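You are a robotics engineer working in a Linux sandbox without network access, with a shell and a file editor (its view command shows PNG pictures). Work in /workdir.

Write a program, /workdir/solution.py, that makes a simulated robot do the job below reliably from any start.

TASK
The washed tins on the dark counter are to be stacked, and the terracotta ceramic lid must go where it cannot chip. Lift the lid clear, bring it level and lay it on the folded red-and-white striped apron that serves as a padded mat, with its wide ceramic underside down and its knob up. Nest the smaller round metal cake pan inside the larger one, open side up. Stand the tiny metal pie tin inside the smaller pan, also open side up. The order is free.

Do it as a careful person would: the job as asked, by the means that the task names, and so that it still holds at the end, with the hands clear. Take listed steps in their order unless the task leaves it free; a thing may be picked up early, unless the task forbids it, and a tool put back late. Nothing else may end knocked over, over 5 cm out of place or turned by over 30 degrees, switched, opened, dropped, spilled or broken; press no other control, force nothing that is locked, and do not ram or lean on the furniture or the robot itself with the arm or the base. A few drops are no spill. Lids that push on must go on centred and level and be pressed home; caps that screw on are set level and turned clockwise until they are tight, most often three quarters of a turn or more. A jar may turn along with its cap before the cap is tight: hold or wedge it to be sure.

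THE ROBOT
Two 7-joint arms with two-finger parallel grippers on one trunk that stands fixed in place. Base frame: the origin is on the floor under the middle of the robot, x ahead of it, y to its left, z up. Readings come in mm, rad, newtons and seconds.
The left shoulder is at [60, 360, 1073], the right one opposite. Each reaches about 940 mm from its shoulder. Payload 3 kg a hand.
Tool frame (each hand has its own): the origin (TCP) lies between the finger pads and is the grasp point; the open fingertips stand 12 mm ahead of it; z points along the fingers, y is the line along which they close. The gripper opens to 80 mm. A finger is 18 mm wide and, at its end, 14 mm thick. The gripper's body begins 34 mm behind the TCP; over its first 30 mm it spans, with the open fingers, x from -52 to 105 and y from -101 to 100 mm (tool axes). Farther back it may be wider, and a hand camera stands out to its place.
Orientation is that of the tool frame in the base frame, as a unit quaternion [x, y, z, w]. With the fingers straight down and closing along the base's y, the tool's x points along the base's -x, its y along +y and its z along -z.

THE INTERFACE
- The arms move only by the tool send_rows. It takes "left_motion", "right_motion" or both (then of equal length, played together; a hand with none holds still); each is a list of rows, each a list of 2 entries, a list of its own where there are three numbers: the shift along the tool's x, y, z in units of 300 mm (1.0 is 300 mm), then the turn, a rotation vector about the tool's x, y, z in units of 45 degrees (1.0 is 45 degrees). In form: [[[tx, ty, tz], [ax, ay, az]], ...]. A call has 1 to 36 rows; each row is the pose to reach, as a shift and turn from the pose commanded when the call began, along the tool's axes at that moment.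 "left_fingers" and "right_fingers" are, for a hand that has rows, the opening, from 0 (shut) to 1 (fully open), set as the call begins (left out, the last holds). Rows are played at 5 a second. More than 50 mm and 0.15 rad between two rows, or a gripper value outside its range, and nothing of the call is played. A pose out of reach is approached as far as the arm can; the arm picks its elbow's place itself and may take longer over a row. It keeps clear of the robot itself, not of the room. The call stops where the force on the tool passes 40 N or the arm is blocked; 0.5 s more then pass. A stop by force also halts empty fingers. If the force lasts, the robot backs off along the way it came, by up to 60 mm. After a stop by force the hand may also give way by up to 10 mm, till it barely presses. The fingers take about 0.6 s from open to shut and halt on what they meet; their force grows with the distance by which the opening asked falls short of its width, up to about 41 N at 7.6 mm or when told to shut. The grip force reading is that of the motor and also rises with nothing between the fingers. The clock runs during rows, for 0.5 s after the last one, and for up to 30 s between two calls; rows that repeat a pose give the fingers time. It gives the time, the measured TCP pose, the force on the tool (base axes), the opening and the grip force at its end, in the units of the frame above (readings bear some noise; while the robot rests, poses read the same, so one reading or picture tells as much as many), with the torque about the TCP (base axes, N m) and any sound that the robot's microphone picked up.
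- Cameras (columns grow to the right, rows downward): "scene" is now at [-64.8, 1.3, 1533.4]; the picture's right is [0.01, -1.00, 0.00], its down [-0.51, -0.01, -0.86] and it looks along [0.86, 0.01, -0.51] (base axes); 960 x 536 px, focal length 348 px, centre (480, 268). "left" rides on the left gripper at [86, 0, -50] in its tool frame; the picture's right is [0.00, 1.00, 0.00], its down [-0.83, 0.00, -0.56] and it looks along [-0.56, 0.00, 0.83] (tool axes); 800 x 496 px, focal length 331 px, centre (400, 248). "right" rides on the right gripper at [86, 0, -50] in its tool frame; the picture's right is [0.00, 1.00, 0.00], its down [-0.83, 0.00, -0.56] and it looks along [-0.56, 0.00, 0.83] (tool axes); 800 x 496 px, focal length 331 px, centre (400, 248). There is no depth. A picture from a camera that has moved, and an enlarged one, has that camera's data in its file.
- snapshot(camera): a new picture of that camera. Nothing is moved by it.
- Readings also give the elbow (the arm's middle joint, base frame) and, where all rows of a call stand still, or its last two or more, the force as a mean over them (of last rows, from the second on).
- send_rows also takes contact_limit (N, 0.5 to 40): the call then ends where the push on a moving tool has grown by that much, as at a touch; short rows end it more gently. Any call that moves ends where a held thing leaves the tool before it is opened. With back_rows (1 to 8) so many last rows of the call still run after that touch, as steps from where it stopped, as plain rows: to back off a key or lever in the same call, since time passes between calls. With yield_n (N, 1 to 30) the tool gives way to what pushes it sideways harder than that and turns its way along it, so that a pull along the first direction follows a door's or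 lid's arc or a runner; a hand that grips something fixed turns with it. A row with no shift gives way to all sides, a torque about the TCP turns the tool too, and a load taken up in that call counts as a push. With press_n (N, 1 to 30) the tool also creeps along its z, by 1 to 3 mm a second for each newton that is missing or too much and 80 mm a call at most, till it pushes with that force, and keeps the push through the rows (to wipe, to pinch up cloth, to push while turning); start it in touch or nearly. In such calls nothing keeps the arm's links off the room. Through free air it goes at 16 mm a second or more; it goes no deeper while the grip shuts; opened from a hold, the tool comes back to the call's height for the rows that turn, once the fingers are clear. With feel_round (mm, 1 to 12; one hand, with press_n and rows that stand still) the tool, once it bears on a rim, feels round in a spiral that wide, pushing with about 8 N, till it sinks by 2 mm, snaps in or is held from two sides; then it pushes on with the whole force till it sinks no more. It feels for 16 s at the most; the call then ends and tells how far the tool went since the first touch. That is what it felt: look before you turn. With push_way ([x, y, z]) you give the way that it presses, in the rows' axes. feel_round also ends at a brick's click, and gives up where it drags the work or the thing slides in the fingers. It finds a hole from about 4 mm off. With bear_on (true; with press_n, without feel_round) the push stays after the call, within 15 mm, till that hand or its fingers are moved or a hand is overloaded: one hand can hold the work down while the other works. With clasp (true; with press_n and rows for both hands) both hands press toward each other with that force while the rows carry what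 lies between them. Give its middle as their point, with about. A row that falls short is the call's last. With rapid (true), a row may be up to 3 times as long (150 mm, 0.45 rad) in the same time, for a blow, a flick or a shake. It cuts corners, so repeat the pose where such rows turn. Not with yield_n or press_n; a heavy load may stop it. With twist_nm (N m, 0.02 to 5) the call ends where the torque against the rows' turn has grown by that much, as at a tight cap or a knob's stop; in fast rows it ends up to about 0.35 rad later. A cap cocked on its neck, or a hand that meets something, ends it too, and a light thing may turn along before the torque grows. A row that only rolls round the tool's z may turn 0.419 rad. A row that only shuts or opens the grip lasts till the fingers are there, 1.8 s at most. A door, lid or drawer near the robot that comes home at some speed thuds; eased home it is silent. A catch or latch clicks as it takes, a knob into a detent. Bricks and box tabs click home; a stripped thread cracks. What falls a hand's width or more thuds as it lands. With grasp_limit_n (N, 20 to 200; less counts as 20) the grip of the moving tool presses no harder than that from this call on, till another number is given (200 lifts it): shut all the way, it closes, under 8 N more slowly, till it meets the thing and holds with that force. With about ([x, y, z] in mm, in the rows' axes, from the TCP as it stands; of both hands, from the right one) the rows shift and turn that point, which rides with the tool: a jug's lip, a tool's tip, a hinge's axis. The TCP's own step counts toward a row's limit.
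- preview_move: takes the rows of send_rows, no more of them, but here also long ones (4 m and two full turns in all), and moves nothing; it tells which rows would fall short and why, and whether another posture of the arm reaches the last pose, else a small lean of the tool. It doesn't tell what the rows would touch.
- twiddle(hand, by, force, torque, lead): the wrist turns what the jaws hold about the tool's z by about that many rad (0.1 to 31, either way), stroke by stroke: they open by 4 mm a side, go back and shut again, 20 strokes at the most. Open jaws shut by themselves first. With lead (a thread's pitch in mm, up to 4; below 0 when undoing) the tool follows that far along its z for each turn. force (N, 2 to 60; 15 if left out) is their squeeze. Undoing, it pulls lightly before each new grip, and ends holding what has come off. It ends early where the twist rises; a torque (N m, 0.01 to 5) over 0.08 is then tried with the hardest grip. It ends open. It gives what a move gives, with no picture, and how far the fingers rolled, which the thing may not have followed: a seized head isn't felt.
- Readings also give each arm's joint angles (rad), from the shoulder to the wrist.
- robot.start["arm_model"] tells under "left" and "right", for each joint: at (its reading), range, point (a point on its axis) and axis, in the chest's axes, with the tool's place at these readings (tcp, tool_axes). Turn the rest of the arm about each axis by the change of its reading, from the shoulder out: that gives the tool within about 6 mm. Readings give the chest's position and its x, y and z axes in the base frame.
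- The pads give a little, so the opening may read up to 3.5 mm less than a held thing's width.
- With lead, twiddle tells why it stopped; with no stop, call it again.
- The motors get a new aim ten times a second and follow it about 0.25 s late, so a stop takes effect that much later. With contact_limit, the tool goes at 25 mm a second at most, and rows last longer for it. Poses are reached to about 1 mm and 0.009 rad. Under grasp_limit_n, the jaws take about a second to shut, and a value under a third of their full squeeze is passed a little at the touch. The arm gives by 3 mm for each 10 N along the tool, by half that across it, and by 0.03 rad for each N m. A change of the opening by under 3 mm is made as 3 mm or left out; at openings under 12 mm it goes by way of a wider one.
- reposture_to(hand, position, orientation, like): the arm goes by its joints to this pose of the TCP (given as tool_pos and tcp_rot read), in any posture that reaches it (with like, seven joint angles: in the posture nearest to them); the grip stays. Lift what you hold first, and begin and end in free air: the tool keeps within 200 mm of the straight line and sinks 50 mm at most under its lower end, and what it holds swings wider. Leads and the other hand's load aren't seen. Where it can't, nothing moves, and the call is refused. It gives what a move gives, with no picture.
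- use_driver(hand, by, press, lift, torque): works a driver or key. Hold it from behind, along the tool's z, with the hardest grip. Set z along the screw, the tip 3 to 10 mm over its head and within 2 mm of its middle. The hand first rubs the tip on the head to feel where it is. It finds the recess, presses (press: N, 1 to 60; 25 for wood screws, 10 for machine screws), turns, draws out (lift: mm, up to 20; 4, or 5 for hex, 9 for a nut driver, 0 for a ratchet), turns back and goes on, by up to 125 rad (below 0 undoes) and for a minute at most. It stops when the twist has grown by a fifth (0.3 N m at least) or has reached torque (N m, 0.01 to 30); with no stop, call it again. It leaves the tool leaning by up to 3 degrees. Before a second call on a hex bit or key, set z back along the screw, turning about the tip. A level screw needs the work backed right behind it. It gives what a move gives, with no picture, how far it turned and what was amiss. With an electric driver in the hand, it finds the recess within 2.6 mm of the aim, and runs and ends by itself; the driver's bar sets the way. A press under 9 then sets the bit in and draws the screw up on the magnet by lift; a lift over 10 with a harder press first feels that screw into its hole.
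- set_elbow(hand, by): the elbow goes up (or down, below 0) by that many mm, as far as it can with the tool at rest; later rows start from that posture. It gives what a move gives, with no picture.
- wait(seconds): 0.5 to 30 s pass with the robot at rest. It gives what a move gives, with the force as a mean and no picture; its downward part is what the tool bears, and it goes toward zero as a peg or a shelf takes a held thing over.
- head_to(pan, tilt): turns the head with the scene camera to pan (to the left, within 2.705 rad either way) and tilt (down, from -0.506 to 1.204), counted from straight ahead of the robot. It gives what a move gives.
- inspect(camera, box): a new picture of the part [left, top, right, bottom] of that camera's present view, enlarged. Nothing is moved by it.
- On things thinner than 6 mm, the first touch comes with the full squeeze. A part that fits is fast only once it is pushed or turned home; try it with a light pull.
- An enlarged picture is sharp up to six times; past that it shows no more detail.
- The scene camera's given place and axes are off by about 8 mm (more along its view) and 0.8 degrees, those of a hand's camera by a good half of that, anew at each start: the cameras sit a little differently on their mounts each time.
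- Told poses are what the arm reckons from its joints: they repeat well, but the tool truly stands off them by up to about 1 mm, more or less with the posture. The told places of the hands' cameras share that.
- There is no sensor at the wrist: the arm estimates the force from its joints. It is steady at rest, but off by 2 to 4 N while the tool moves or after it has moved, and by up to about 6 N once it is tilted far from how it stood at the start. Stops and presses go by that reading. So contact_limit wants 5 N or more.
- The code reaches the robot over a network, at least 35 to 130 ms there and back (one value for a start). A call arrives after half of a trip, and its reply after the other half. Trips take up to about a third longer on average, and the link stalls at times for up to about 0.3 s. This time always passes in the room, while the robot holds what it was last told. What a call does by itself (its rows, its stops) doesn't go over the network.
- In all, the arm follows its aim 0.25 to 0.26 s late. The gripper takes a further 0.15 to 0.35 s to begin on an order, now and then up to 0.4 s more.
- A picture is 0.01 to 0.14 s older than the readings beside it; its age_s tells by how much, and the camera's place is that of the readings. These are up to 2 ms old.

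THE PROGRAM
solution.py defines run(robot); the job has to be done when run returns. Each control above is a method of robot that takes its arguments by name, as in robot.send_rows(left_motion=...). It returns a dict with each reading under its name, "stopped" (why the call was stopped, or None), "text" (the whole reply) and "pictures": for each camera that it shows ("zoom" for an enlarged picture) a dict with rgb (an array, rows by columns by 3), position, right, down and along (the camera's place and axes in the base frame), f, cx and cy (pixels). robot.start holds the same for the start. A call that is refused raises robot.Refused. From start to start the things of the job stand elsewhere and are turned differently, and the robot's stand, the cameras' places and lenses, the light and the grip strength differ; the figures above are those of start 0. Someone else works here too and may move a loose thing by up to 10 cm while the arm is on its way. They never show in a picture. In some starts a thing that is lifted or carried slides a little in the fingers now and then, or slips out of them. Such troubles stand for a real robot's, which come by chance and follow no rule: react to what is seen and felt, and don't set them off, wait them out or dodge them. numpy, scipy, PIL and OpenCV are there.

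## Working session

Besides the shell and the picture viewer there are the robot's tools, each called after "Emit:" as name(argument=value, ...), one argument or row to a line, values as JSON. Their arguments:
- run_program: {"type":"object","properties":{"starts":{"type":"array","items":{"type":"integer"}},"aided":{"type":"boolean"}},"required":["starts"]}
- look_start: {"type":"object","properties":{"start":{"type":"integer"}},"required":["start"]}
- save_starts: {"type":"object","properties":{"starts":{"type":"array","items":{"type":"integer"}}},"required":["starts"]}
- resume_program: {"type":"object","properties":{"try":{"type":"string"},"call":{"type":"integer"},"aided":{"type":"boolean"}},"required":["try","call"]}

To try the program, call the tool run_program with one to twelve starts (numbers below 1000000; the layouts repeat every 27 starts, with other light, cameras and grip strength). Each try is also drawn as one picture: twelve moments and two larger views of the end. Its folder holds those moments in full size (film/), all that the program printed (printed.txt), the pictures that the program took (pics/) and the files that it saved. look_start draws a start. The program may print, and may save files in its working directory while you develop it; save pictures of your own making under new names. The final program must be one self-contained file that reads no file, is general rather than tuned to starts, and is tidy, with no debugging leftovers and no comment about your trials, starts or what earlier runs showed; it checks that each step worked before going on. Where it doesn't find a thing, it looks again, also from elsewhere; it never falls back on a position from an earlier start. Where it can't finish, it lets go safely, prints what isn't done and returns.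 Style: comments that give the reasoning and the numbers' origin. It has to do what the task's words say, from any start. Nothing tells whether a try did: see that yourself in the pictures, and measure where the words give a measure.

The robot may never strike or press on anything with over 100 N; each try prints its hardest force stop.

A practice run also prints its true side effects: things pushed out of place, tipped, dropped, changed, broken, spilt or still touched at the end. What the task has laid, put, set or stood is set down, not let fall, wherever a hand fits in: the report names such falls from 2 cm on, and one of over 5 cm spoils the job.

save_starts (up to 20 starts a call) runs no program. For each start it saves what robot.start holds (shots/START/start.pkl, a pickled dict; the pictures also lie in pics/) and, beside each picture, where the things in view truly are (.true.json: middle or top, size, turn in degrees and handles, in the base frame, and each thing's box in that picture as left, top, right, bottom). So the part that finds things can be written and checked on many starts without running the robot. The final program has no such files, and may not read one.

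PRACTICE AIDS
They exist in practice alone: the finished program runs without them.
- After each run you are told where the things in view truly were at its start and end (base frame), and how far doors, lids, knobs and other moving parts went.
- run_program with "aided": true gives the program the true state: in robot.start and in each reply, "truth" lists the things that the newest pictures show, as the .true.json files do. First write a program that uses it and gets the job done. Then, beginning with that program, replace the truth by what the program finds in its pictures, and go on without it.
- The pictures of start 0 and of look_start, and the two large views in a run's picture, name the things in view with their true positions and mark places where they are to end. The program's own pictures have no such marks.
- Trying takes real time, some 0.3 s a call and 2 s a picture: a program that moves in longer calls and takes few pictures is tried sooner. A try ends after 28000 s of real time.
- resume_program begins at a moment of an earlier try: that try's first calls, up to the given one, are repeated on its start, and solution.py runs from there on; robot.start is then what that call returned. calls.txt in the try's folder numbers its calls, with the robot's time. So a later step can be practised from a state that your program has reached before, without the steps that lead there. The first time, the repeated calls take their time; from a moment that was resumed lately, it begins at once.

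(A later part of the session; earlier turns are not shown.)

Emit:
run_program(
  starts=[104,105,106,107,108,109,110,111,112,113,114,115],
)

```text
start 104: the program ran to its end; ended at 238 s after 168 calls; force stops 0; side effects: none; picture: runs/034_start104/film.png
truly, at the start (base frame, mm): filter lid middle [643.0, -183.0, 993.0], turned 0.0 degrees; folded apron middle [704.0, -469.0, 915.0], turned 33.0 degrees; small cake pan middle [624.0, 61.0, 931.0], turned 71.0 degrees; empty pie tin middle [844.0, -67.0, 917.0], turned -112.0 degrees; dirty pan top [624.0, 61.0, 909.0], turned 71.0 degrees; cocoa tub lid middle [680.0, 302.0, 1086.0], turned 0.0 degrees; cocoa tub middle [680.0, 302.0, 996.0], turned 0.0 degrees; pink macaron drawer middle [899.0, -88.0, 1273.0], slid to 0.0 (shut 0.0, open 115.0); green leaf drawer middle [899.0, -88.0, 1358.0], slid to 0.0 (shut 0.0, open 115.0); round cake pan middle [640.0, -183.0, 936.0], turned 0.0 degrees; cinnamon jar middle [900.0, 382.0, 1180.0], turned -70.0 degrees; guava paste tub lid middle [910.0, 367.0, 1091.0], turned 0.0 degrees; oats tub lid middle [705.0, 497.0, 1076.0], turned 0.0 degrees; brown macaron drawer middle [899.0, -472.0, 1273.0], slid to 0.0 (shut 0.0, open 115.0); gold star drawer middle [899.0, -88.0, 1443.0], slid to 0.0 (shut 0.0, open 115.0); yellow macaron drawer middle [899.0, -344.0, 1273.0], slid to 0.0 (shut 0.0, open 115.0)
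truly, at the end (base frame, mm): filter lid middle [703.0, -466.0, 952.0], turned -10.0 degrees; folded apron middle [704.0, -469.0, 915.0], turned 33.0 degrees; small cake pan middle [642.0, -184.0, 935.0], turned 53.0 degrees; round pan top [636.0, -178.0, 909.0], turned 0.0 degrees; empty pie tin middle [642.0, -184.0, 925.0], turned -51.0 degrees; dirty pan top [642.0, -184.0, 913.0], turned 53.0 degrees; cocoa tub lid middle [680.0, 302.0, 1086.0], turned 0.0 degrees; yellow macaron drawer middle [899.0, -344.0, 1273.0], slid to 0.0 (shut 0.0, open 115.0); brown macaron drawer middle [899.0, -472.0, 1273.0], slid to 0.0 (shut 0.0, open 115.0); purple butterfly drawer middle [899.0, -344.0, 1358.0], slid to 0.0 (shut 0.0, open 115.0); orange butterfly drawer middle [899.0, -472.0, 1358.0], slid to 0.0 (shut 0.0, open 115.0); cocoa tub middle [680.0, 302.0, 996.0], turned 0.0 degrees; red heart drawer middle [899.0, -344.0, 1443.0], slid to 0.0 (shut 0.0, open 115.0); white heart drawer middle [899.0, -472.0, 1443.0], slid to 0.0 (shut 0.0, open 115.0); green macaron drawer middle [899.0, -216.0, 1273.0], slid to 0.0 (shut 0.0, open 115.0); brown leaf drawer middle [899.0, -216.0, 1358.0], slid to 0.0 (shut 0.0, open 115.0)
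truly, parts that move: pink macaron drawer slides from 0 (shut) to 115 (open) mm: 0 at the start, 0 to 0 on the way, 0 at the end; green leaf drawer slides from 0 (shut) to 115 (open) mm: 0 at the start, 0 to 0 on the way, 0 at the end; brown macaron drawer slides from 0 (shut) to 115 (open) mm: 0 at the start, 0 to 0 on the way, 0 at the end; gold star drawer slides from 0 (shut) to 115 (open) mm: 0 at the start, 0 to 0 on the way, 0 at the end; yellow macaron drawer slides from 0 (shut) to 115 (open) mm: 0 at the start, 0 to 0 on the way, 0 at the end; orange butterfly drawer slides from 0 (shut) to 115 (open) mm: 0 at the start, 0 to 0 on the way, 0 at the end; purple butterfly drawer slides from 0 (shut) to 115 (open) mm: 0 at the start, 0 to 0 on the way, 0 at the end; white heart drawer slides from 0 (shut) to 115 (open) mm: 0 at the start, 0 to 0 on the way, 0 at the end
Setback: the pie tin slipped out of the fingers
Done: the lid lies on the apron, and the pans and the tin are nested.

start 105: the program ran to its end; ended at 234 s after 161 calls; force stops 0; side effects: none; picture: runs/034_start105/film.png
truly, at the start (base frame, mm): filter lid middle [609.0, -70.0, 993.0], turned 0.0 degrees; folded apron middle [793.0, -334.0, 915.0], turned -46.0 degrees; small cake pan middle [620.0, 194.0, 931.0], turned 166.0 degrees; empty pie tin middle [957.0, 197.0, 917.0], turned 63.0 degrees; dirty pan top [620.0, 194.0, 909.0], turned 166.0 degrees; cocoa tub lid middle [646.0, 415.0, 1086.0], turned 0.0 degrees; round cake pan middle [606.0, -70.0, 936.0], turned 0.0 degrees; cocoa tub middle [646.0, 415.0, 996.0], turned 0.0 degrees; yellow macaron drawer middle [899.0, -244.0, 1273.0], slid to 0.0 (shut 0.0, open 115.0); green macaron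 drawer middle [899.0, -116.0, 1273.0], slid to 0.0 (shut 0.0, open 115.0); brown leaf drawer middle [899.0, -116.0, 1358.0], slid to 0.0 (shut 0.0, open 115.0); pink macaron drawer middle [899.0, 12.0, 1273.0], slid to 0.0 (shut 0.0, open 115.0); blue star drawer middle [899.0, -116.0, 1443.0], slid to 0.0 (shut 0.0, open 115.0); green leaf drawer middle [899.0, 12.0, 1358.0], slid to 0.0 (shut 0.0, open 115.0)
truly, at the end (base frame, mm): filter lid middle [792.0, -331.0, 952.0], turned -13.0 degrees; folded apron middle [793.0, -334.0, 915.0], turned -46.0 degrees; small cake pan middle [611.0, -71.0, 935.0], turned 158.0 degrees; round pan top [603.0, -69.0, 909.0], turned 0.0 degrees; empty pie tin middle [610.0, -71.0, 925.0], turned 23.0 degrees; dirty pan top [611.0, -71.0, 913.0], turned 158.0 degrees; cocoa tub lid middle [646.0, 415.0, 1086.0], turned 0.0 degrees; brown macaron drawer middle [899.0, -372.0, 1273.0], slid to 0.0 (shut 0.0, open 115.0); orange butterfly drawer middle [899.0, -372.0, 1358.0], slid to 0.0 (shut 0.0, open 115.0); white heart drawer middle [899.0, -372.0, 1443.0], slid to 0.0 (shut 0.0, open 115.0); pink macaron drawer middle [899.0, 12.0, 1273.0], slid to 0.0 (shut 0.0, open 115.0); yellow macaron drawer middle [899.0, -244.0, 1273.0], slid to 0.0 (shut 0.0, open 115.0); green leaf drawer middle [899.0, 12.0, 1358.0], slid to 0.0 (shut 0.0, open 115.0); purple butterfly drawer middle [899.0, -244.0, 1358.0], slid to 0.0 (shut 0.0, open 115.0); gold star drawer middle [899.0, 12.0, 1443.0], slid to 0.0 (shut 0.0, open 115.0); red heart drawer middle [899.0, -244.0, 1443.0], slid to 0.0 (shut 0.0, open 115.0)
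truly, parts that move: yellow macaron drawer slides from 0 (shut) to 115 (open) mm: 0 at the start, 0 to 0 on the way, 0 at the end; green macaron drawer slides from 0 (shut) to 115 (open) mm: 0 at the start, 0 to 0 on the way, 0 at the end; brown leaf drawer slides from 0 (shut) to 115 (open) mm: 0 at the start, 0 to 0 on the way, 0 at the end; pink macaron drawer slides from 0 (shut) to 115 (open) mm: 0 at the start, 0 to 0 on the way, 0 at the end; blue star drawer slides from 0 (shut) to 115 (open) mm: 0 at the start, 0 to 0 on the way, 0 at the end; green leaf drawer slides from 0 (shut) to 115 (open) mm: 0 at the start, 0 to 0 on the way, 0 at the end; gold star drawer slides from 0 (shut) to 115 (open) mm: 0 at the start, 0 to 0 on the way, 0 at the end; counter middle drawer slides from 0 (shut) to 330 (open) mm: 0 at the start, 0 to 0 on the way, 0 at the end
Done: the lid lies on the apron, and the pans and the tin are nested.

start 106: the program ran to its end; ended at 235 s after 161 calls; force stops 0; side effects: none; picture: runs/034_start106/film.png
truly, at the start (base frame, mm): filter lid middle [643.0, -222.0, 993.0], turned 0.0 degrees; folded apron middle [661.0, -481.0, 915.0], turned -165.0 degrees; small cake pan middle [593.0, 25.0, 931.0], turned -23.0 degrees; empty pie tin middle [808.0, -118.0, 917.0], turned -102.0 degrees; dirty pan top [593.0, 25.0, 909.0], turned -23.0 degrees; round cake pan middle [640.0, -222.0, 936.0], turned 0.0 degrees; cocoa tub lid middle [680.0, 263.0, 1086.0], turned 0.0 degrees; pink macaron drawer middle [899.0, -88.0, 1273.0], slid to 0.0 (shut 0.0, open 115.0); green leaf drawer middle [899.0, -88.0, 1358.0], slid to 0.0 (shut 0.0, open 115.0); cocoa tub middle [680.0, 263.0, 996.0], turned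 0.0 degrees; green macaron drawer middle [899.0, -216.0, 1273.0], slid to 0.0 (shut 0.0, open 115.0); yellow macaron drawer middle [899.0, -344.0, 1273.0], slid to 0.0 (shut 0.0, open 115.0); brown leaf drawer middle [899.0, -216.0, 1358.0], slid to 0.0 (shut 0.0, open 115.0); brown macaron drawer middle [899.0, -472.0, 1273.0], slid to 0.0 (shut 0.0, open 115.0)
truly, at the end (base frame, mm): filter lid middle [658.0, -479.0, 952.0], turned -13.0 degrees; folded apron middle [661.0, -481.0, 915.0], turned -165.0 degrees; small cake pan middle [643.0, -224.0, 935.0], turned -20.0 degrees; round pan top [636.0, -220.0, 909.0], turned 0.0 degrees; empty pie tin middle [645.0, -226.0, 925.0], turned -88.0 degrees; dirty pan top [643.0, -224.0, 913.0], turned -20.0 degrees; cocoa tub lid middle [680.0, 263.0, 1086.0], turned 0.0 degrees; yellow macaron drawer middle [899.0, -344.0, 1273.0], slid to 0.0 (shut 0.0, open 115.0); brown macaron drawer middle [899.0, -472.0, 1273.0], slid to 0.0 (shut 0.0, open 115.0); purple butterfly drawer middle [899.0, -344.0, 1358.0], slid to 0.0 (shut 0.0, open 115.0); orange butterfly drawer middle [899.0, -472.0, 1358.0], slid to 0.0 (shut 0.0, open 115.0); cocoa tub middle [680.0, 263.0, 996.0], turned 0.0 degrees; green macaron drawer middle [899.0, -216.0, 1273.0], slid to 0.0 (shut 0.0, open 115.0); oats tub lid middle [705.0, 458.0, 1076.0], turned 0.0 degrees; brown leaf drawer middle [899.0, -216.0, 1358.0], slid to 0.0 (shut 0.0, open 115.0); cinnamon jar middle [900.0, 343.0, 1180.0], turned -70.0 degrees
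truly, parts that move: pink macaron drawer slides from 0 (shut) to 115 (open) mm: 0 at the start, 0 to 0 on the way, 0 at the end; green leaf drawer slides from 0 (shut) to 115 (open) mm: 0 at the start, 0 to 0 on the way, 0 at the end; green macaron drawer slides from 0 (shut) to 115 (open) mm: 0 at the start, 0 to 0 on the way, 0 at the end; yellow macaron drawer slides from 0 (shut) to 115 (open) mm: 0 at the start, 0 to 0 on the way, 0 at the end; brown leaf drawer slides from 0 (shut) to 115 (open) mm: 0 at the start, 0 to 0 on the way, 0 at the end; brown macaron drawer slides from 0 (shut) to 115 (open) mm: 0 at the start, 0 to 0 on the way, 0 at the end; purple butterfly drawer slides from 0 (shut) to 115 (open) mm: 0 at the start, 0 to 0 on the way, 0 at the end; orange butterfly drawer slides from 0 (shut) to 115 (open) mm: 0 at the start, 0 to 0 on the way, 0 at the end
Done: the lid lies on the apron, and the pans and the tin are nested.

start 107: the program ran to its end; ended at 244 s after 167 calls; force stops 0; side effects: none; picture: runs/034_start107/film.png
truly, at the start (base frame, mm): filter lid middle [613.0, -120.0, 993.0], turned 0.0 degrees; folded apron middle [838.0, -372.0, 915.0], turned -120.0 degrees; small cake pan middle [588.0, 177.0, 931.0], turned 95.0 degrees; empty pie tin middle [871.0, -54.0, 917.0], turned -146.0 degrees; dirty pan top [588.0, 177.0, 909.0], turned 95.0 degrees; yellow macaron drawer middle [899.0, -294.0, 1273.0], slid to 0.0 (shut 0.0, open 115.0); purple butterfly drawer middle [899.0, -294.0, 1358.0], slid to 0.0 (shut 0.0, open 115.0); green macaron drawer middle [899.0, -166.0, 1273.0], slid to 0.0 (shut 0.0, open 115.0); round cake pan middle [610.0, -120.0, 936.0], turned 0.0 degrees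; cocoa tub lid middle [650.0, 365.0, 1086.0], turned 0.0 degrees; brown leaf drawer middle [899.0, -166.0, 1358.0], slid to 0.0 (shut 0.0, open 115.0); red heart drawer middle [899.0, -294.0, 1443.0], slid to 0.0 (shut 0.0, open 115.0); white heart drawer middle [899.0, -422.0, 1443.0], slid to 0.0 (shut 0.0, open 115.0); blue star drawer middle [899.0, -166.0, 1443.0], slid to 0.0 (shut 0.0, open 115.0); pink macaron drawer middle [899.0, -38.0, 1273.0], slid to 0.0 (shut 0.0, open 115.0); cocoa tub middle [650.0, 365.0, 996.0], turned 0.0 degrees
truly, at the end (base frame, mm): filter lid middle [834.0, -371.0, 952.0], turned -12.0 degrees; folded apron middle [838.0, -372.0, 915.0], turned -120.0 degrees; small cake pan middle [614.0, -123.0, 935.0], turned 94.0 degrees; round pan top [607.0, -118.0, 909.0], turned 0.0 degrees; empty pie tin middle [615.0, -122.0, 925.0], turned -146.0 degrees; dirty pan top [614.0, -123.0, 913.0], turned 94.0 degrees; cocoa tub lid middle [650.0, 365.0, 1086.0], turned 0.0 degrees; brown macaron drawer middle [899.0, -422.0, 1273.0], slid to 0.0 (shut 0.0, open 115.0); orange butterfly drawer middle [899.0, -422.0, 1358.0], slid to 0.0 (shut 0.0, open 115.0); yellow macaron drawer middle [899.0, -294.0, 1273.0], slid to 0.0 (shut 0.0, open 115.0); purple butterfly drawer middle [899.0, -294.0, 1358.0], slid to 0.0 (shut 0.0, open 115.0); white heart drawer middle [899.0, -422.0, 1443.0], slid to 0.0 (shut 0.0, open 115.0); red heart drawer middle [899.0, -294.0, 1443.0], slid to 0.0 (shut 0.0, open 115.0); cocoa tub middle [650.0, 365.0, 996.0], turned 0.0 degrees; pink macaron drawer middle [899.0, -38.0, 1273.0], slid to 0.0 (shut 0.0, open 115.0); green leaf drawer middle [899.0, -38.0, 1358.0], slid to 0.0 (shut 0.0, open 115.0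)
truly, parts that move: yellow macaron drawer slides from 0 (shut) to 115 (open) mm: 0 at the start, 0 to 0 on the way, 0 at the end; purple butterfly drawer slides from 0 (shut) to 115 (open) mm: 0 at the start, 0 to 0 on the way, 0 at the end; green macaron drawer slides from 0 (shut) to 115 (open) mm: 0 at the start, 0 to 0 on the way, 0 at the end; brown leaf drawer slides from 0 (shut) to 115 (open) mm: 0 at the start, 0 to 0 on the way, 0 at the end; red heart drawer slides from 0 (shut) to 115 (open) mm: 0 at the start, 0 to 0 on the way, 0 at the end; white heart drawer slides from 0 (shut) to 115 (open) mm: 0 at the start, 0 to 0 on the way, 0 at the end; blue star drawer slides from 0 (shut) to 115 (open) mm: 0 at the start, 0 to 0 on the way, 0 at the end; pink macaron drawer slides from 0 (shut) to 115 (open) mm: 0 at the start, 0 to 0 on the way, 0 at the end
Setback: the pie tin is no longer where it was
Done: the lid lies on the apron, and the pans and the tin are nested.

start 108: the program ran to its end; ended at 181 s after 124 calls; force stops 0; side effects: none; picture: runs/034_start108/film.png
truly, at the start (base frame, mm): filter lid middle [611.0, -120.0, 993.0], turned 0.0 degrees; folded apron middle [608.0, -409.0, 915.0], turned 75.0 degrees; small cake pan middle [579.0, 93.0, 931.0], turned -106.0 degrees; empty pie tin middle [772.0, 68.0, 917.0], turned -110.0 degrees; dirty pan top [579.0, 93.0, 909.0], turned -106.0 degrees; cocoa tub lid middle [648.0, 365.0, 1086.0], turned 0.0 degrees; round cake pan middle [608.0, -120.0, 936.0], turned 0.0 degrees; cocoa tub middle [648.0, 365.0, 996.0], turned 0.0 degrees; pink macaron drawer middle [899.0, -38.0, 1273.0], slid to 0.0 (shut 0.0, open 115.0); green macaron drawer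 middle [899.0, -166.0, 1273.0], slid to 0.0 (shut 0.0, open 115.0)
truly, at the end (base frame, mm): filter lid middle [609.0, -405.0, 952.0], turned -14.0 degrees; folded apron middle [608.0, -409.0, 915.0], turned 75.0 degrees; small cake pan middle [611.0, -121.0, 935.0], turned -125.0 degrees; round pan top [605.0, -117.0, 909.0], turned 0.0 degrees; empty pie tin middle [612.0, -123.0, 925.0], turned -120.0 degrees; dirty pan top [611.0, -121.0, 913.0], turned -125.0 degrees; cocoa tub lid middle [648.0, 365.0, 1086.0], turned 0.0 degrees; brown macaron drawer middle [899.0, -422.0, 1273.0], slid to 0.0 (shut 0.0, open 115.0); yellow macaron drawer middle [899.0, -294.0, 1273.0], slid to 0.0 (shut 0.0, open 115.0); cocoa tub middle [648.0, 365.0, 996.0], turned 0.0 degrees; pink macaron drawer middle [899.0, -38.0, 1273.0], slid to 0.0 (shut 0.0, open 115.0); green macaron drawer middle [899.0, -166.0, 1273.0], slid to 0.0 (shut 0.0, open 115.0); cinnamon jar middle [868.0, 445.0, 1180.0], turned -70.0 degrees; guava paste tub lid middle [878.0, 430.0, 1091.0], turned 0.0 degrees
truly, parts that move: pink macaron drawer slides from 0 (shut) to 115 (open) mm: 0 at the start, 0 to 0 on the way, 0 at the end; green macaron drawer slides from 0 (shut) to 115 (open) mm: 0 at the start, 0 to 0 on the way, 0 at the end; brown macaron drawer slides from 0 (shut) to 115 (open) mm: 0 at the start, 0 to 0 on the way, 0 at the end; yellow macaron drawer slides from 0 (shut) to 115 (open) mm: 0 at the start, 0 to 0 on the way, 0 at the end; counter middle drawer slides from 0 (shut) to 330 (open) mm: 0 at the start, 0 to 0 on the way, 0 at the end; counter right drawer slides from 0 (shut) to 330 (open) mm: 0 at the start, 0 to 0 on the way, 0 at the end
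Done: the lid lies on the apron, and the pans and the tin are nested.

start 109: the program ran to its end; ended at 216 s after 157 calls; force stops 0; side effects: none; picture: runs/034_start109/film.png
truly, at the start (base frame, mm): filter lid middle [676.0, -120.0, 993.0], turned 0.0 degrees; folded apron middle [726.0, -426.0, 915.0], turned 111.0 degrees; small cake pan middle [686.0, 111.0, 931.0], turned -119.0 degrees; empty pie tin middle [851.0, 225.0, 917.0], turned -99.0 degrees; dirty pan top [686.0, 111.0, 909.0], turned -119.0 degrees; cocoa tub lid middle [713.0, 365.0, 1086.0], turned 0.0 degrees; yellow macaron drawer middle [899.0, -294.0, 1273.0], slid to 0.0 (shut 0.0, open 115.0); purple butterfly drawer middle [899.0, -294.0, 1358.0], slid to 0.0 (shut 0.0, open 115.0); cocoa tub middle [713.0, 365.0, 996.0], turned 0.0 degrees; green macaron drawer middle [899.0, -166.0, 1273.0], slid to 0.0 (shut 0.0, open 115.0); brown leaf drawer middle [899.0, -166.0, 1358.0], slid to 0.0 (shut 0.0, open 115.0); red heart drawer middle [899.0, -294.0, 1443.0], slid to 0.0 (shut 0.0, open 115.0); round cake pan middle [673.0, -120.0, 936.0], turned 0.0 degrees; blue star drawer middle [899.0, -166.0, 1443.0], slid to 0.0 (shut 0.0, open 115.0); pink macaron drawer middle [899.0, -38.0, 1273.0], slid to 0.0 (shut 0.0, open 115.0); oats tub lid middle [738.0, 560.0, 1076.0], turned 0.0 degrees
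truly, at the end (base frame, mm): filter lid middle [726.0, -423.0, 952.0], turned -15.0 degrees; folded apron middle [726.0, -426.0, 915.0], turned 111.0 degrees; small cake pan middle [677.0, -123.0, 935.0], turned -119.0 degrees; round pan top [669.0, -119.0, 909.0], turned 0.0 degrees; empty pie tin middle [677.0, -124.0, 925.0], turned -85.0 degrees; dirty pan top [677.0, -123.0, 913.0], turned -119.0 degrees; cocoa tub lid middle [713.0, 365.0, 1086.0], turned 0.0 degrees; brown macaron drawer middle [899.0, -422.0, 1273.0], slid to 0.0 (shut 0.0, open 115.0); orange butterfly drawer middle [899.0, -422.0, 1358.0], slid to 0.0 (shut 0.0, open 115.0); yellow macaron drawer middle [899.0, -294.0, 1273.0], slid to 0.0 (shut 0.0, open 115.0); purple butterfly drawer middle [899.0, -294.0, 1358.0], slid to 0.0 (shut 0.0, open 115.0); white heart drawer middle [899.0, -422.0, 1443.0], slid to 0.0 (shut 0.0, open 115.0); red heart drawer middle [899.0, -294.0, 1443.0], slid to 0.0 (shut 0.0, open 115.0); pink macaron drawer middle [899.0, -38.0, 1273.0], slid to 0.0 (shut 0.0, open 115.0); cocoa tub middle [713.0, 365.0, 996.0], turned 0.0 degrees; green leaf drawer middle [899.0, -38.0, 1358.0], slid to 0.0 (shut 0.0, open 115.0)
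truly, parts that move: yellow macaron drawer slides from 0 (shut) to 115 (open) mm: 0 at the start, 0 to 0 on the way, 0 at the end; purple butterfly drawer slides from 0 (shut) to 115 (open) mm: 0 at the start, 0 to 0 on the way, 0 at the end; green macaron drawer slides from 0 (shut) to 115 (open) mm: 0 at the start, 0 to 0 on the way, 0 at the end; brown leaf drawer slides from 0 (shut) to 115 (open) mm: 0 at the start, 0 to 0 on the way, 0 at the end; red heart drawer slides from 0 (shut) to 115 (open) mm: 0 at the start, 0 to 0 on the way, 0 at the end; blue star drawer slides from 0 (shut) to 115 (open) mm: 0 at the start, 0 to 0 on the way, 0 at the end; pink macaron drawer slides from 0 (shut) to 115 (open) mm: 0 at the start, 0 to 0 on the way, 0 at the end; green leaf drawer slides from 0 (shut) to 115 (open) mm: 0 at the start, 0 to 0 on the way, 0 at the end
Done: the lid lies on the apron, and the pans and the tin are nested.

start 110: the program ran to its end; ended at 225 s after 156 calls; force stops 0; side effects: none; picture: runs/034_start110/film.png
truly, at the start (base frame, mm): filter lid middle [643.0, -101.0, 993.0], turned 0.0 degrees; folded apron middle [883.0, -371.0, 915.0], turned -76.0 degrees; small cake pan middle [656.0, 121.0, 931.0], turned 112.0 degrees; empty pie tin middle [817.0, -18.0, 917.0], turned -15.0 degrees; dirty pan top [656.0, 121.0, 909.0], turned 112.0 degrees; cocoa tub lid middle [680.0, 384.0, 1086.0], turned 0.0 degrees; cocoa tub middle [680.0, 384.0, 996.0], turned 0.0 degrees; pink macaron drawer middle [899.0, 12.0, 1273.0], slid to 0.0 (shut 0.0, open 115.0); brown macaron drawer middle [899.0, -372.0, 1273.0], slid to 0.0 (shut 0.0, open 115.0); yellow macaron drawer middle [899.0, -244.0, 1273.0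], slid to 0.0 (shut 0.0, open 115.0); green leaf drawer middle [899.0, 12.0, 1358.0], slid to 0.0 (shut 0.0, open 115.0); round cake pan middle [640.0, -101.0, 936.0], turned 0.0 degrees; orange butterfly drawer middle [899.0, -372.0, 1358.0], slid to 0.0 (shut 0.0, open 115.0); lid middle [900.0, 464.0, 1260.0], turned -70.0 degrees; cinnamon jar middle [900.0, 464.0, 1180.0], turned -70.0 degrees; purple butterfly drawer middle [899.0, -244.0, 1358.0], slid to 0.0 (shut 0.0, open 115.0)
truly, at the end (base frame, mm): filter lid middle [881.0, -366.0, 952.0], turned -12.0 degrees; folded apron middle [883.0, -371.0, 915.0], turned -76.0 degrees; small cake pan middle [643.0, -105.0, 935.0], turned 95.0 degrees; round pan top [637.0, -100.0, 909.0], turned 0.0 degrees; empty pie tin middle [645.0, -104.0, 925.0], turned -9.0 degrees; dirty pan top [643.0, -105.0, 913.0], turned 95.0 degrees; cocoa tub lid middle [680.0, 384.0, 1086.0], turned 0.0 degrees; brown macaron drawer middle [899.0, -372.0, 1273.0], slid to 0.0 (shut 0.0, open 115.0); orange butterfly drawer middle [899.0, -372.0, 1358.0], slid to 0.0 (shut 0.0, open 115.0); white heart drawer middle [899.0, -372.0, 1443.0], slid to 0.0 (shut 0.0, open 115.0); yellow macaron drawer middle [899.0, -244.0, 1273.0], slid to 0.0 (shut 0.0, open 115.0); pink macaron drawer middle [899.0, 12.0, 1273.0], slid to 0.0 (shut 0.0, open 115.0); purple butterfly drawer middle [899.0, -244.0, 1358.0], slid to 0.0 (shut 0.0, open 115.0); green leaf drawer middle [899.0, 12.0, 1358.0], slid to 0.0 (shut 0.0, open 115.0); cocoa tub middle [680.0, 384.0, 996.0], turned 0.0 degrees; red heart drawer middle [899.0, -244.0, 1443.0], slid to 0.0 (shut 0.0, open 115.0)
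truly, parts that move: pink macaron drawer slides from 0 (shut) to 115 (open) mm: 0 at the start, 0 to 0 on the way, 0 at the end; brown macaron drawer slides from 0 (shut) to 115 (open) mm: 0 at the start, 0 to 0 on the way, 0 at the end; yellow macaron drawer slides from 0 (shut) to 115 (open) mm: 0 at the start, 0 to 0 on the way, 0 at the end; green leaf drawer slides from 0 (shut) to 115 (open) mm: 0 at the start, 0 to 0 on the way, 0 at the end; orange butterfly drawer slides from 0 (shut) to 115 (open) mm: 0 at the start, 0 to 0 on the way, 0 at the end; purple butterfly drawer slides from 0 (shut) to 115 (open) mm: 0 at the start, 0 to 0 on the way, 0 at the end; gold star drawer slides from 0 (shut) to 115 (open) mm: 0 at the start, 0 to 0 on the way, 0 at the end; green macaron drawer slides from 0 (shut) to 115 (open) mm: 0 at the start, 0 to 0 on the way, 0 at the end
Done: the lid lies on the apron, and the pans and the tin are nested.

start 111: the program ran to its end; ended at 222 s after 164 calls; force stops 0; side effects: none; picture: runs/034_start111/film.png
truly, at the start (base frame, mm): filter lid middle [625.0, -120.0, 993.0], turned 0.0 degrees; folded apron middle [795.0, -446.0, 915.0], turned 84.0 degrees; small cake pan middle [655.0, 114.0, 931.0], turned 0.0 degrees; empty pie tin middle [847.0, -34.0, 917.0], turned -97.0 degrees; dirty pan top [655.0, 114.0, 909.0], turned 0.0 degrees; cocoa tub lid middle [662.0, 365.0, 1086.0], turned 0.0 degrees; cocoa tub middle [662.0, 365.0, 996.0], turned 0.0 degrees; pink macaron drawer middle [899.0, -38.0, 1273.0], slid to 0.0 (shut 0.0, open 115.0); brown macaron drawer middle [899.0, -422.0, 1273.0], slid to 0.0 (shut 0.0, open 115.0); cinnamon jar middle [882.0, 445.0, 1180.0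], turned -70.0 degrees; round cake pan middle [622.0, -120.0, 936.0], turned 0.0 degrees; guava paste tub lid middle [892.0, 430.0, 1091.0], turned 0.0 degrees; yellow macaron drawer middle [899.0, -294.0, 1273.0], slid to 0.0 (shut 0.0, open 115.0); oats tub lid middle [687.0, 560.0, 1076.0], turned 0.0 degrees; green leaf drawer middle [899.0, -38.0, 1358.0], slid to 0.0 (shut 0.0, open 115.0); orange butterfly drawer middle [899.0, -422.0, 1358.0], slid to 0.0 (shut 0.0, open 115.0)
truly, at the end (base frame, mm): filter lid middle [794.0, -441.0, 952.0], turned -14.0 degrees; folded apron middle [795.0, -446.0, 915.0], turned 84.0 degrees; small cake pan middle [625.0, -120.0, 935.0], turned -12.0 degrees; round pan top [618.0, -117.0, 909.0], turned 0.0 degrees; empty pie tin middle [626.0, -120.0, 925.0], turned -86.0 degrees; dirty pan top [625.0, -120.0, 913.0], turned -12.0 degrees; cocoa tub lid middle [662.0, 365.0, 1086.0], turned 0.0 degrees; brown macaron drawer middle [899.0, -422.0, 1273.0], slid to 0.0 (shut 0.0, open 115.0); orange butterfly drawer middle [899.0, -422.0, 1358.0], slid to 0.0 (shut 0.0, open 115.0); yellow macaron drawer middle [899.0, -294.0, 1273.0], slid to 0.0 (shut 0.0, open 115.0); purple butterfly drawer middle [899.0, -294.0, 1358.0], slid to 0.0 (shut 0.0, open 115.0); cocoa tub middle [662.0, 365.0, 996.0], turned 0.0 degrees; pink macaron drawer middle [899.0, -38.0, 1273.0], slid to 0.0 (shut 0.0, open 115.0); green leaf drawer middle [899.0, -38.0, 1358.0], slid to 0.0 (shut 0.0, open 115.0); green macaron drawer middle [899.0, -166.0, 1273.0], slid to 0.0 (shut 0.0, open 115.0); brown leaf drawer middle [899.0, -166.0, 1358.0], slid to 0.0 (shut 0.0, open 115.0)
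truly, parts that move: pink macaron drawer slides from 0 (shut) to 115 (open) mm: 0 at the start, 0 to 0 on the way, 0 at the end; brown macaron drawer slides from 0 (shut) to 115 (open) mm: 0 at the start, 0 to 0 on the way, 0 at the end; yellow macaron drawer slides from 0 (shut) to 115 (open) mm: 0 at the start, 0 to 0 on the way, 0 at the end; green leaf drawer slides from 0 (shut) to 115 (open) mm: 0 at the start, 0 to 0 on the way, 0 at the end; orange butterfly drawer slides from 0 (shut) to 115 (open) mm: 0 at the start, 0 to 0 on the way, 0 at the end; purple butterfly drawer slides from 0 (shut) to 115 (open) mm: 0 at the start, 0 to 0 on the way, 0 at the end; green macaron drawer slides from 0 (shut) to 115 (open) mm: 0 at the start, 0 to 0 on the way, 0 at the end; brown leaf drawer slides from 0 (shut) to 115 (open) mm: 0 at the start, 0 to 0 on the way, 0 at the end
Setback: the pie tin is no longer where it was
Done: the lid lies on the apron, and the pans and the tin are nested.

start 112: the program ran to its end; ended at 224 s after 167 calls; force stops 0; side effects: none; picture: runs/034_start112/film.png
truly, at the start (base frame, mm): filter lid middle [666.0, -170.0, 993.0], turned 0.0 degrees; folded apron middle [805.0, -458.0, 915.0], turned -172.0 degrees; small cake pan middle [612.0, 47.0, 931.0], turned 19.0 degrees; empty pie tin middle [901.0, 154.0, 917.0], turned 46.0 degrees; dirty pan top [612.0, 47.0, 909.0], turned 19.0 degrees; cocoa tub lid middle [703.0, 315.0, 1086.0], turned 0.0 degrees; cocoa tub middle [703.0, 315.0, 996.0], turned 0.0 degrees; cinnamon jar middle [923.0, 395.0, 1180.0], turned -70.0 degrees; oats tub lid middle [728.0, 510.0, 1076.0], turned 0.0 degrees; round cake pan middle [663.0, -170.0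, 936.0], turned 0.0 degrees; guava paste tub lid middle [933.0, 380.0, 1091.0], turned 0.0 degrees; pink macaron drawer middle [899.0, -88.0, 1273.0], slid to 0.0 (shut 0.0, open 115.0); oats tub middle [728.0, 510.0, 991.0], turned 0.0 degrees; green leaf drawer middle [899.0, -88.0, 1358.0], slid to 0.0 (shut 0.0, open 115.0); guava paste tub middle [933.0, 380.0, 999.0], turned 0.0 degrees; matchbox middle [583.0, 490.0, 914.0], turned 8.0 degrees
truly, at the end (base frame, mm): filter lid middle [804.0, -453.0, 952.0], turned -12.0 degrees; folded apron middle [805.0, -458.0, 915.0], turned -172.0 degrees; small cake pan middle [665.0, -170.0, 935.0], turned 22.0 degrees; round pan top [658.0, -168.0, 909.0], turned 0.0 degrees; empty pie tin middle [667.0, -169.0, 925.0], turned 27.0 degrees; dirty pan top [665.0, -170.0, 913.0], turned 22.0 degrees; cocoa tub lid middle [703.0, 315.0, 1086.0], turned 0.0 degrees; yellow macaron drawer middle [899.0, -344.0, 1273.0], slid to 0.0 (shut 0.0, open 115.0); brown macaron drawer middle [899.0, -472.0, 1273.0], slid to 0.0 (shut 0.0, open 115.0); purple butterfly drawer middle [899.0, -344.0, 1358.0], slid to 0.0 (shut 0.0, open 115.0); orange butterfly drawer middle [899.0, -472.0, 1358.0], slid to 0.0 (shut 0.0, open 115.0); red heart drawer middle [899.0, -344.0, 1443.0], slid to 0.0 (shut 0.0, open 115.0); white heart drawer middle [899.0, -472.0, 1443.0], slid to 0.0 (shut 0.0, open 115.0); cocoa tub middle [703.0, 315.0, 996.0], turned 0.0 degrees; green macaron drawer middle [899.0, -216.0, 1273.0], slid to 0.0 (shut 0.0, open 115.0); brown leaf drawer middle [899.0, -216.0, 1358.0], slid to 0.0 (shut 0.0, open 115.0)
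truly, parts that move: pink macaron drawer slides from 0 (shut) to 115 (open) mm: 0 at the start, 0 to 0 on the way, 0 at the end; green leaf drawer slides from 0 (shut) to 115 (open) mm: 0 at the start, 0 to 0 on the way, 0 at the end; yellow macaron drawer slides from 0 (shut) to 115 (open) mm: 0 at the start, 0 to 0 on the way, 0 at the end; brown macaron drawer slides from 0 (shut) to 115 (open) mm: 0 at the start, 0 to 0 on the way, 0 at the end; purple butterfly drawer slides from 0 (shut) to 115 (open) mm: 0 at the start, 0 to 0 on the way, 0 at the end; orange butterfly drawer slides from 0 (shut) to 115 (open) mm: 0 at the start, 0 to 0 on the way, 0 at the end; green macaron drawer slides from 0 (shut) to 115 (open) mm: 0 at the start, 0 to 0 on the way, 0 at the end; red heart drawer slides from 0 (shut) to 115 (open) mm: 0 at the start, 0 to 0 on the way, 0 at the end
Setback: the small pan is no longer where it was
Done: the lid lies on the apron, and the pans and the tin are nested.

start 113: the program ran to its end; ended at 256 s after 187 calls; force stops 0; side effects: none; picture: runs/034_start113/film.png
truly, at the start (base frame, mm): filter lid middle [623.0, -70.0, 993.0], turned 0.0 degrees; folded apron middle [841.0, -382.0, 915.0], turned 93.0 degrees; small cake pan middle [705.0, 203.0, 931.0], turned 158.0 degrees; empty pie tin middle [862.0, -76.0, 917.0], turned 40.0 degrees; dirty pan top [705.0, 203.0, 909.0], turned 158.0 degrees; cocoa tub lid middle [660.0, 415.0, 1086.0], turned 0.0 degrees; cocoa tub middle [660.0, 415.0, 996.0], turned 0.0 degrees; brown macaron drawer middle [899.0, -372.0, 1273.0], slid to 0.0 (shut 0.0, open 115.0); orange butterfly drawer middle [899.0, -372.0, 1358.0], slid to 0.0 (shut 0.0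, open 115.0); pink macaron drawer middle [899.0, 12.0, 1273.0], slid to 0.0 (shut 0.0, open 115.0); yellow macaron drawer middle [899.0, -244.0, 1273.0], slid to 0.0 (shut 0.0, open 115.0); cinnamon jar middle [880.0, 495.0, 1180.0], turned -70.0 degrees; guava paste tub lid middle [890.0, 480.0, 1091.0], turned 0.0 degrees; purple butterfly drawer middle [899.0, -244.0, 1358.0], slid to 0.0 (shut 0.0, open 115.0); green leaf drawer middle [899.0, 12.0, 1358.0], slid to 0.0 (shut 0.0, open 115.0); round cake pan middle [620.0, -70.0, 936.0], turned 0.0 degrees
truly, at the end (base frame, mm): filter lid middle [840.0, -380.0, 952.0], turned -15.0 degrees; folded apron middle [841.0, -382.0, 915.0], turned 93.0 degrees; small cake pan middle [624.0, -70.0, 935.0], turned 124.0 degrees; round pan top [618.0, -65.0, 909.0], turned 0.0 degrees; empty pie tin middle [625.0, -69.0, 925.0], turned 40.0 degrees; dirty pan top [624.0, -70.0, 913.0], turned 124.0 degrees; cocoa tub lid middle [660.0, 415.0, 1086.0], turned 0.0 degrees; brown macaron drawer middle [899.0, -372.0, 1273.0], slid to 0.0 (shut 0.0, open 115.0); orange butterfly drawer middle [899.0, -372.0, 1358.0], slid to 0.0 (shut 0.0, open 115.0); yellow macaron drawer middle [899.0, -244.0, 1273.0], slid to 0.0 (shut 0.0, open 115.0); pink macaron drawer middle [899.0, 12.0, 1273.0], slid to 0.0 (shut 0.0, open 115.0); purple butterfly drawer middle [899.0, -244.0, 1358.0], slid to 0.0 (shut 0.0, open 115.0); green leaf drawer middle [899.0, 12.0, 1358.0], slid to 0.0 (shut 0.0, open 115.0); cocoa tub middle [660.0, 415.0, 996.0], turned 0.0 degrees; green macaron drawer middle [899.0, -116.0, 1273.0], slid to 0.0 (shut 0.0, open 115.0); brown leaf drawer middle [899.0, -116.0, 1358.0], slid to 0.0 (shut 0.0,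 open 115.0)
truly, parts that move: brown macaron drawer slides from 0 (shut) to 115 (open) mm: 0 at the start, 0 to 0 on the way, 0 at the end; orange butterfly drawer slides from 0 (shut) to 115 (open) mm: 0 at the start, 0 to 0 on the way, 0 at the end; pink macaron drawer slides from 0 (shut) to 115 (open) mm: 0 at the start, 0 to 0 on the way, 0 at the end; yellow macaron drawer slides from 0 (shut) to 115 (open) mm: 0 at the start, 0 to 0 on the way, 0 at the end; purple butterfly drawer slides from 0 (shut) to 115 (open) mm: 0 at the start, 0 to 0 on the way, 0 at the end; green leaf drawer slides from 0 (shut) to 115 (open) mm: 0 at the start, 0 to 0 on the way, 0 at the end; green macaron drawer slides from 0 (shut) to 115 (open) mm: 0 at the start, 0 to 0 on the way, 0 at the end; brown leaf drawer slides from 0 (shut) to 115 (open) mm: 0 at the start, 0 to 0 on the way, 0 at the end
Setback: the small pan is no longer where it was
Done: the lid lies on the apron, and the pans and the tin are nested.

start 114: the program ran to its end; ended at 257 s after 171 calls; force stops 0; side effects: none; picture: runs/034_start114/film.png
truly, at the start (base frame, mm): filter lid middle [643.0, -170.0, 993.0], turned 0.0 degrees; folded apron middle [633.0, -424.0, 915.0], turned 14.0 degrees; small cake pan middle [634.0, 65.0, 931.0], turned 156.0 degrees; empty pie tin middle [885.0, 33.0, 917.0], turned -80.0 degrees; dirty pan top [634.0, 65.0, 909.0], turned 156.0 degrees; cocoa tub lid middle [680.0, 315.0, 1086.0], turned 0.0 degrees; yellow macaron drawer middle [899.0, -294.0, 1273.0], slid to 0.0 (shut 0.0, open 115.0); brown macaron drawer middle [899.0, -422.0, 1273.0], slid to 0.0 (shut 0.0, open 115.0); cocoa tub middle [680.0, 315.0, 996.0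], turned 0.0 degrees; purple butterfly drawer middle [899.0, -294.0, 1358.0], slid to 0.0 (shut 0.0, open 115.0); orange butterfly drawer middle [899.0, -422.0, 1358.0], slid to 0.0 (shut 0.0, open 115.0); round cake pan middle [640.0, -170.0, 936.0], turned 0.0 degrees; green macaron drawer middle [899.0, -166.0, 1273.0], slid to 0.0 (shut 0.0, open 115.0); brown leaf drawer middle [899.0, -166.0, 1358.0], slid to 0.0 (shut 0.0, open 115.0); pink macaron drawer middle [899.0, -38.0, 1273.0], slid to 0.0 (shut 0.0, open 115.0); green leaf drawer middle [899.0, -38.0, 1358.0], slid to 0.0 (shut 0.0, open 115.0)
truly, at the end (base frame, mm): filter lid middle [633.0, -421.0, 952.0], turned -12.0 degrees; folded apron middle [633.0, -424.0, 915.0], turned 14.0 degrees; small cake pan middle [644.0, -174.0, 935.0], turned 151.0 degrees; round pan top [637.0, -167.0, 909.0], turned 0.0 degrees; empty pie tin middle [645.0, -173.0, 925.0], turned -88.0 degrees; dirty pan top [644.0, -174.0, 913.0], turned 151.0 degrees; cocoa tub lid middle [680.0, 315.0, 1086.0], turned 0.0 degrees; brown macaron drawer middle [899.0, -422.0, 1273.0], slid to 0.0 (shut 0.0, open 115.0); orange butterfly drawer middle [899.0, -422.0, 1358.0], slid to 0.0 (shut 0.0, open 115.0); yellow macaron drawer middle [899.0, -294.0, 1273.0], slid to 0.0 (shut 0.0, open 115.0); purple butterfly drawer middle [899.0, -294.0, 1358.0], slid to 0.0 (shut 0.0, open 115.0); cocoa tub middle [680.0, 315.0, 996.0], turned 0.0 degrees; pink macaron drawer middle [899.0, -38.0, 1273.0], slid to 0.0 (shut 0.0, open 115.0); green leaf drawer middle [899.0, -38.0, 1358.0], slid to 0.0 (shut 0.0, open 115.0); green macaron drawer middle [899.0, -166.0, 1273.0], slid to 0.0 (shut 0.0, open 115.0); brown leaf drawer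 middle [899.0, -166.0, 1358.0], slid to 0.0 (shut 0.0, open 115.0)
truly, parts that move: yellow macaron drawer slides from 0 (shut) to 115 (open) mm: 0 at the start, 0 to 0 on the way, 0 at the end; brown macaron drawer slides from 0 (shut) to 115 (open) mm: 0 at the start, 0 to 0 on the way, 0 at the end; purple butterfly drawer slides from 0 (shut) to 115 (open) mm: 0 at the start, 0 to 0 on the way, 0 at the end; orange butterfly drawer slides from 0 (shut) to 115 (open) mm: 0 at the start, 0 to 0 on the way, 0 at the end; green macaron drawer slides from 0 (shut) to 115 (open) mm: 0 at the start, 0 to 0 on the way, 0 at the end; brown leaf drawer slides from 0 (shut) to 115 (open) mm: 0 at the start, 0 to 0 on the way, 0 at the end; pink macaron drawer slides from 0 (shut) to 115 (open) mm: 0 at the start, 0 to 0 on the way, 0 at the end; green leaf drawer slides from 0 (shut) to 115 (open) mm: 0 at the start, 0 to 0 on the way, 0 at the end
Setback: no clear way for the pie tin
Done: the lid lies on the apron, and the pans and the tin are nested.

start 115: the program ran to its end; ended at 233 s after 164 calls; force stops 0; side effects: none; picture: runs/034_start115/film.png
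truly, at the start (base frame, mm): filter lid middle [643.0, -156.0, 993.0], turned 0.0 degrees; folded apron middle [788.0, -426.0, 915.0], turned -12.0 degrees; small cake pan middle [590.0, 112.0, 931.0], turned -172.0 degrees; empty pie tin middle [769.0, 14.0, 917.0], turned 133.0 degrees; dirty pan top [590.0, 112.0, 909.0], turned -172.0 degrees; cocoa tub lid middle [680.0, 329.0, 1086.0], turned 0.0 degrees; cocoa tub middle [680.0, 329.0, 996.0], turned 0.0 degrees; round cake pan middle [640.0, -156.0, 936.0], turned 0.0 degrees; pink macaron drawer middle [899.0, -38.0, 1273.0], slid to 0.0 (shut 0.0, open 115.0); green leaf drawer middle [899.0, -38.0, 1358.0], slid to 0.0 (shut 0.0, open 115.0); green macaron drawer middle [899.0, -166.0, 1273.0], slid to 0.0 (shut 0.0, open 115.0); cinnamon jar middle [900.0, 409.0, 1180.0], turned -70.0 degrees; yellow macaron drawer middle [899.0, -294.0, 1273.0], slid to 0.0 (shut 0.0, open 115.0); guava paste tub lid middle [910.0, 394.0, 1091.0], turned 0.0 degrees; oats tub lid middle [705.0, 524.0, 1076.0], turned 0.0 degrees; gold star drawer middle [899.0, -38.0, 1443.0], slid to 0.0 (shut 0.0, open 115.0)
truly, at the end (base frame, mm): filter lid middle [788.0, -423.0, 952.0], turned -12.0 degrees; folded apron middle [788.0, -426.0, 915.0], turned -11.0 degrees; small cake pan middle [646.0, -159.0, 935.0], turned 173.0 degrees; round pan top [638.0, -154.0, 909.0], turned 0.0 degrees; empty pie tin middle [647.0, -159.0, 925.0], turned 145.0 degrees; dirty pan top [646.0, -159.0, 913.0], turned 173.0 degrees; cocoa tub lid middle [680.0, 329.0, 1086.0], turned 0.0 degrees; brown macaron drawer middle [899.0, -422.0, 1273.0], slid to 0.0 (shut 0.0, open 115.0); orange butterfly drawer middle [899.0, -422.0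, 1358.0], slid to 0.0 (shut 0.0, open 115.0); yellow macaron drawer middle [899.0, -294.0, 1273.0], slid to 0.0 (shut 0.0, open 115.0); purple butterfly drawer middle [899.0, -294.0, 1358.0], slid to 0.0 (shut 0.0, open 115.0); white heart drawer middle [899.0, -422.0, 1443.0], slid to 0.0 (shut 0.0, open 115.0); cocoa tub middle [680.0, 329.0, 996.0], turned 0.0 degrees; red heart drawer middle [899.0, -294.0, 1443.0], slid to 0.0 (shut 0.0, open 115.0); pink macaron drawer middle [899.0, -38.0, 1273.0], slid to 0.0 (shut 0.0, open 115.0); green leaf drawer middle [899.0, -38.0, 1358.0], slid to 0.0 (shut 0.0, open 115.0)
truly, parts that move: pink macaron drawer slides from 0 (shut) to 115 (open) mm: 0 at the start, 0 to 0 on the way, 0 at the end; green leaf drawer slides from 0 (shut) to 115 (open) mm: 0 at the start, 0 to 0 on the way, 0 at the end; green macaron drawer slides from 0 (shut) to 115 (open) mm: 0 at the start, 0 to 0 on the way, 0 at the end; yellow macaron drawer slides from 0 (shut) to 115 (open) mm: 0 at the start, 0 to 0 on the way, 0 at the end; gold star drawer slides from 0 (shut) to 115 (open) mm: 0 at the start, 0 to 0 on the way, 0 at the end; brown macaron drawer slides from 0 (shut) to 115 (open) mm: 0 at the start, 0 to 0 on the way, 0 at the end; orange butterfly drawer slides from 0 (shut) to 115 (open) mm: 0 at the start, 0 to 0 on the way, 0 at the end; purple butterfly drawer slides from 0 (shut) to 115 (open) mm: 0 at the start, 0 to 0 on the way, 0 at the end
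Setback: the pie tin is no longer where it was
Done: the lid lies on the apron, and the pans and the tin are nested.
```

```bash
cd /workdir && cat > ends.py <<'E'
import sys,glob
from PIL import Image, ImageDraw
ds=sorted(glob.glob(f'runs/{sys.argv[1]}_start*'))
W,H=480,300
im=Image.new('RGB',(W*3,H*((len(ds)+2)//3)))
for i,d in enumerate(ds):
    n=sorted(glob.glob(d+'/pics/*_right.png'))[-1]
    p=Image.open(n).convert('RGB').crop((90,0,640,344)).resize((W,H))
    ImageDraw.Draw(p).text((5,5),d[5:],fill=(255,255,0))
    im.paste(p,((i%3)*W,(i//3)*H))
im.save('ends.png')
E
python3 ends.py 034; cd runs/034_start114; sed -n 85,171p calls.txt | awk '{printf "%s:%s:%s ", $1,$2,substr($4,1,4)}'; echo; ls pics | grep png | tail -48 | tr '\n' ' '
```

```text
85:120.8:send 86:122.9:send 87:124.5:send 88:127.8:send 89:131.2:send 90:133.8:send 91:133.8:snap 92:133.9:snap 93:145.1:send 94:145.2:snap 95:146.5:send 96:146.6:snap 97:149.0:send 98:151.7:send 99:152.9:send 100:152.9:snap 101:153.0:snap 102:155.6:send 103:156.9:send 104:158.8:send 105:162.2:send 106:165.3:send 107:165.4:snap 108:165.5:snap 109:176.3:send 110:176.4:snap 111:177.6:send 112:177.6:snap 113:180.0:send 114:182.6:send 115:183.7:send 116:183.8:snap 117:183.9:snap 118:185.5:send 119:185.6:snap 120:185.7:snap 121:187.1:send 122:187.2:snap 123:187.2:snap 124:188.7:send 125:188.7:snap 126:188.8:snap 127:189.8:send 128:191.0:send 129:193.3:send 130:194.4:send 131:194.5:snap 132:194.6:snap 133:196.8:send 134:200.2:send 135:204.5:send 136:204.6:snap 137:204.7:snap 138:211.9:send 139:216.5:send 140:216.6:snap 141:219.2:send 142:219.2:snap 143:221.4:send 144:224.4:send 145:225.5:send 146:225.6:snap 147:225.7:snap 148:227.4:send 149:227.5:snap 150:227.5:snap 151:229.3:send 152:229.4:snap 153:229.4:snap 154:231.2:send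 155:231.2:snap 156:231.3:snap 157:232.9:send 158:233.0:snap 159:233.1:snap 160:234.2:send 161:237.5:send 162:239.5:send 163:240.7:send 164:240.7:snap 165:240.8:snap 166:243.0:send 167:246.4:send 168:251.6:send 169:256.3:send 170:256.4:snap 171:256.5:snap 
083_left.png 084_right.png 087_left.png 088_right.png 090_left.png 091_right.png 093_left.png 094_right.png 100_left.png 101_right.png 110_left.png 111_right.png 114_left.png 116_left.png 121_left.png 122_right.png 129_left.png 130_right.png 133_left.png 135_left.png 139_left.png 140_right.png 142_left.png 143_right.png 146_left.png 147_right.png 149_left.png 150_right.png 155_left.png 156_right.png 161_left.png 162_right.png 166_right.png 168_right.png 173_left.png 174_right.png 176_left.png 177_right.png 179_left.png 180_right.png 182_left.png 183_right.png 185_left.png 186_right.png 192_left.png 193_right.png 199_left.png 200_right.png 
```

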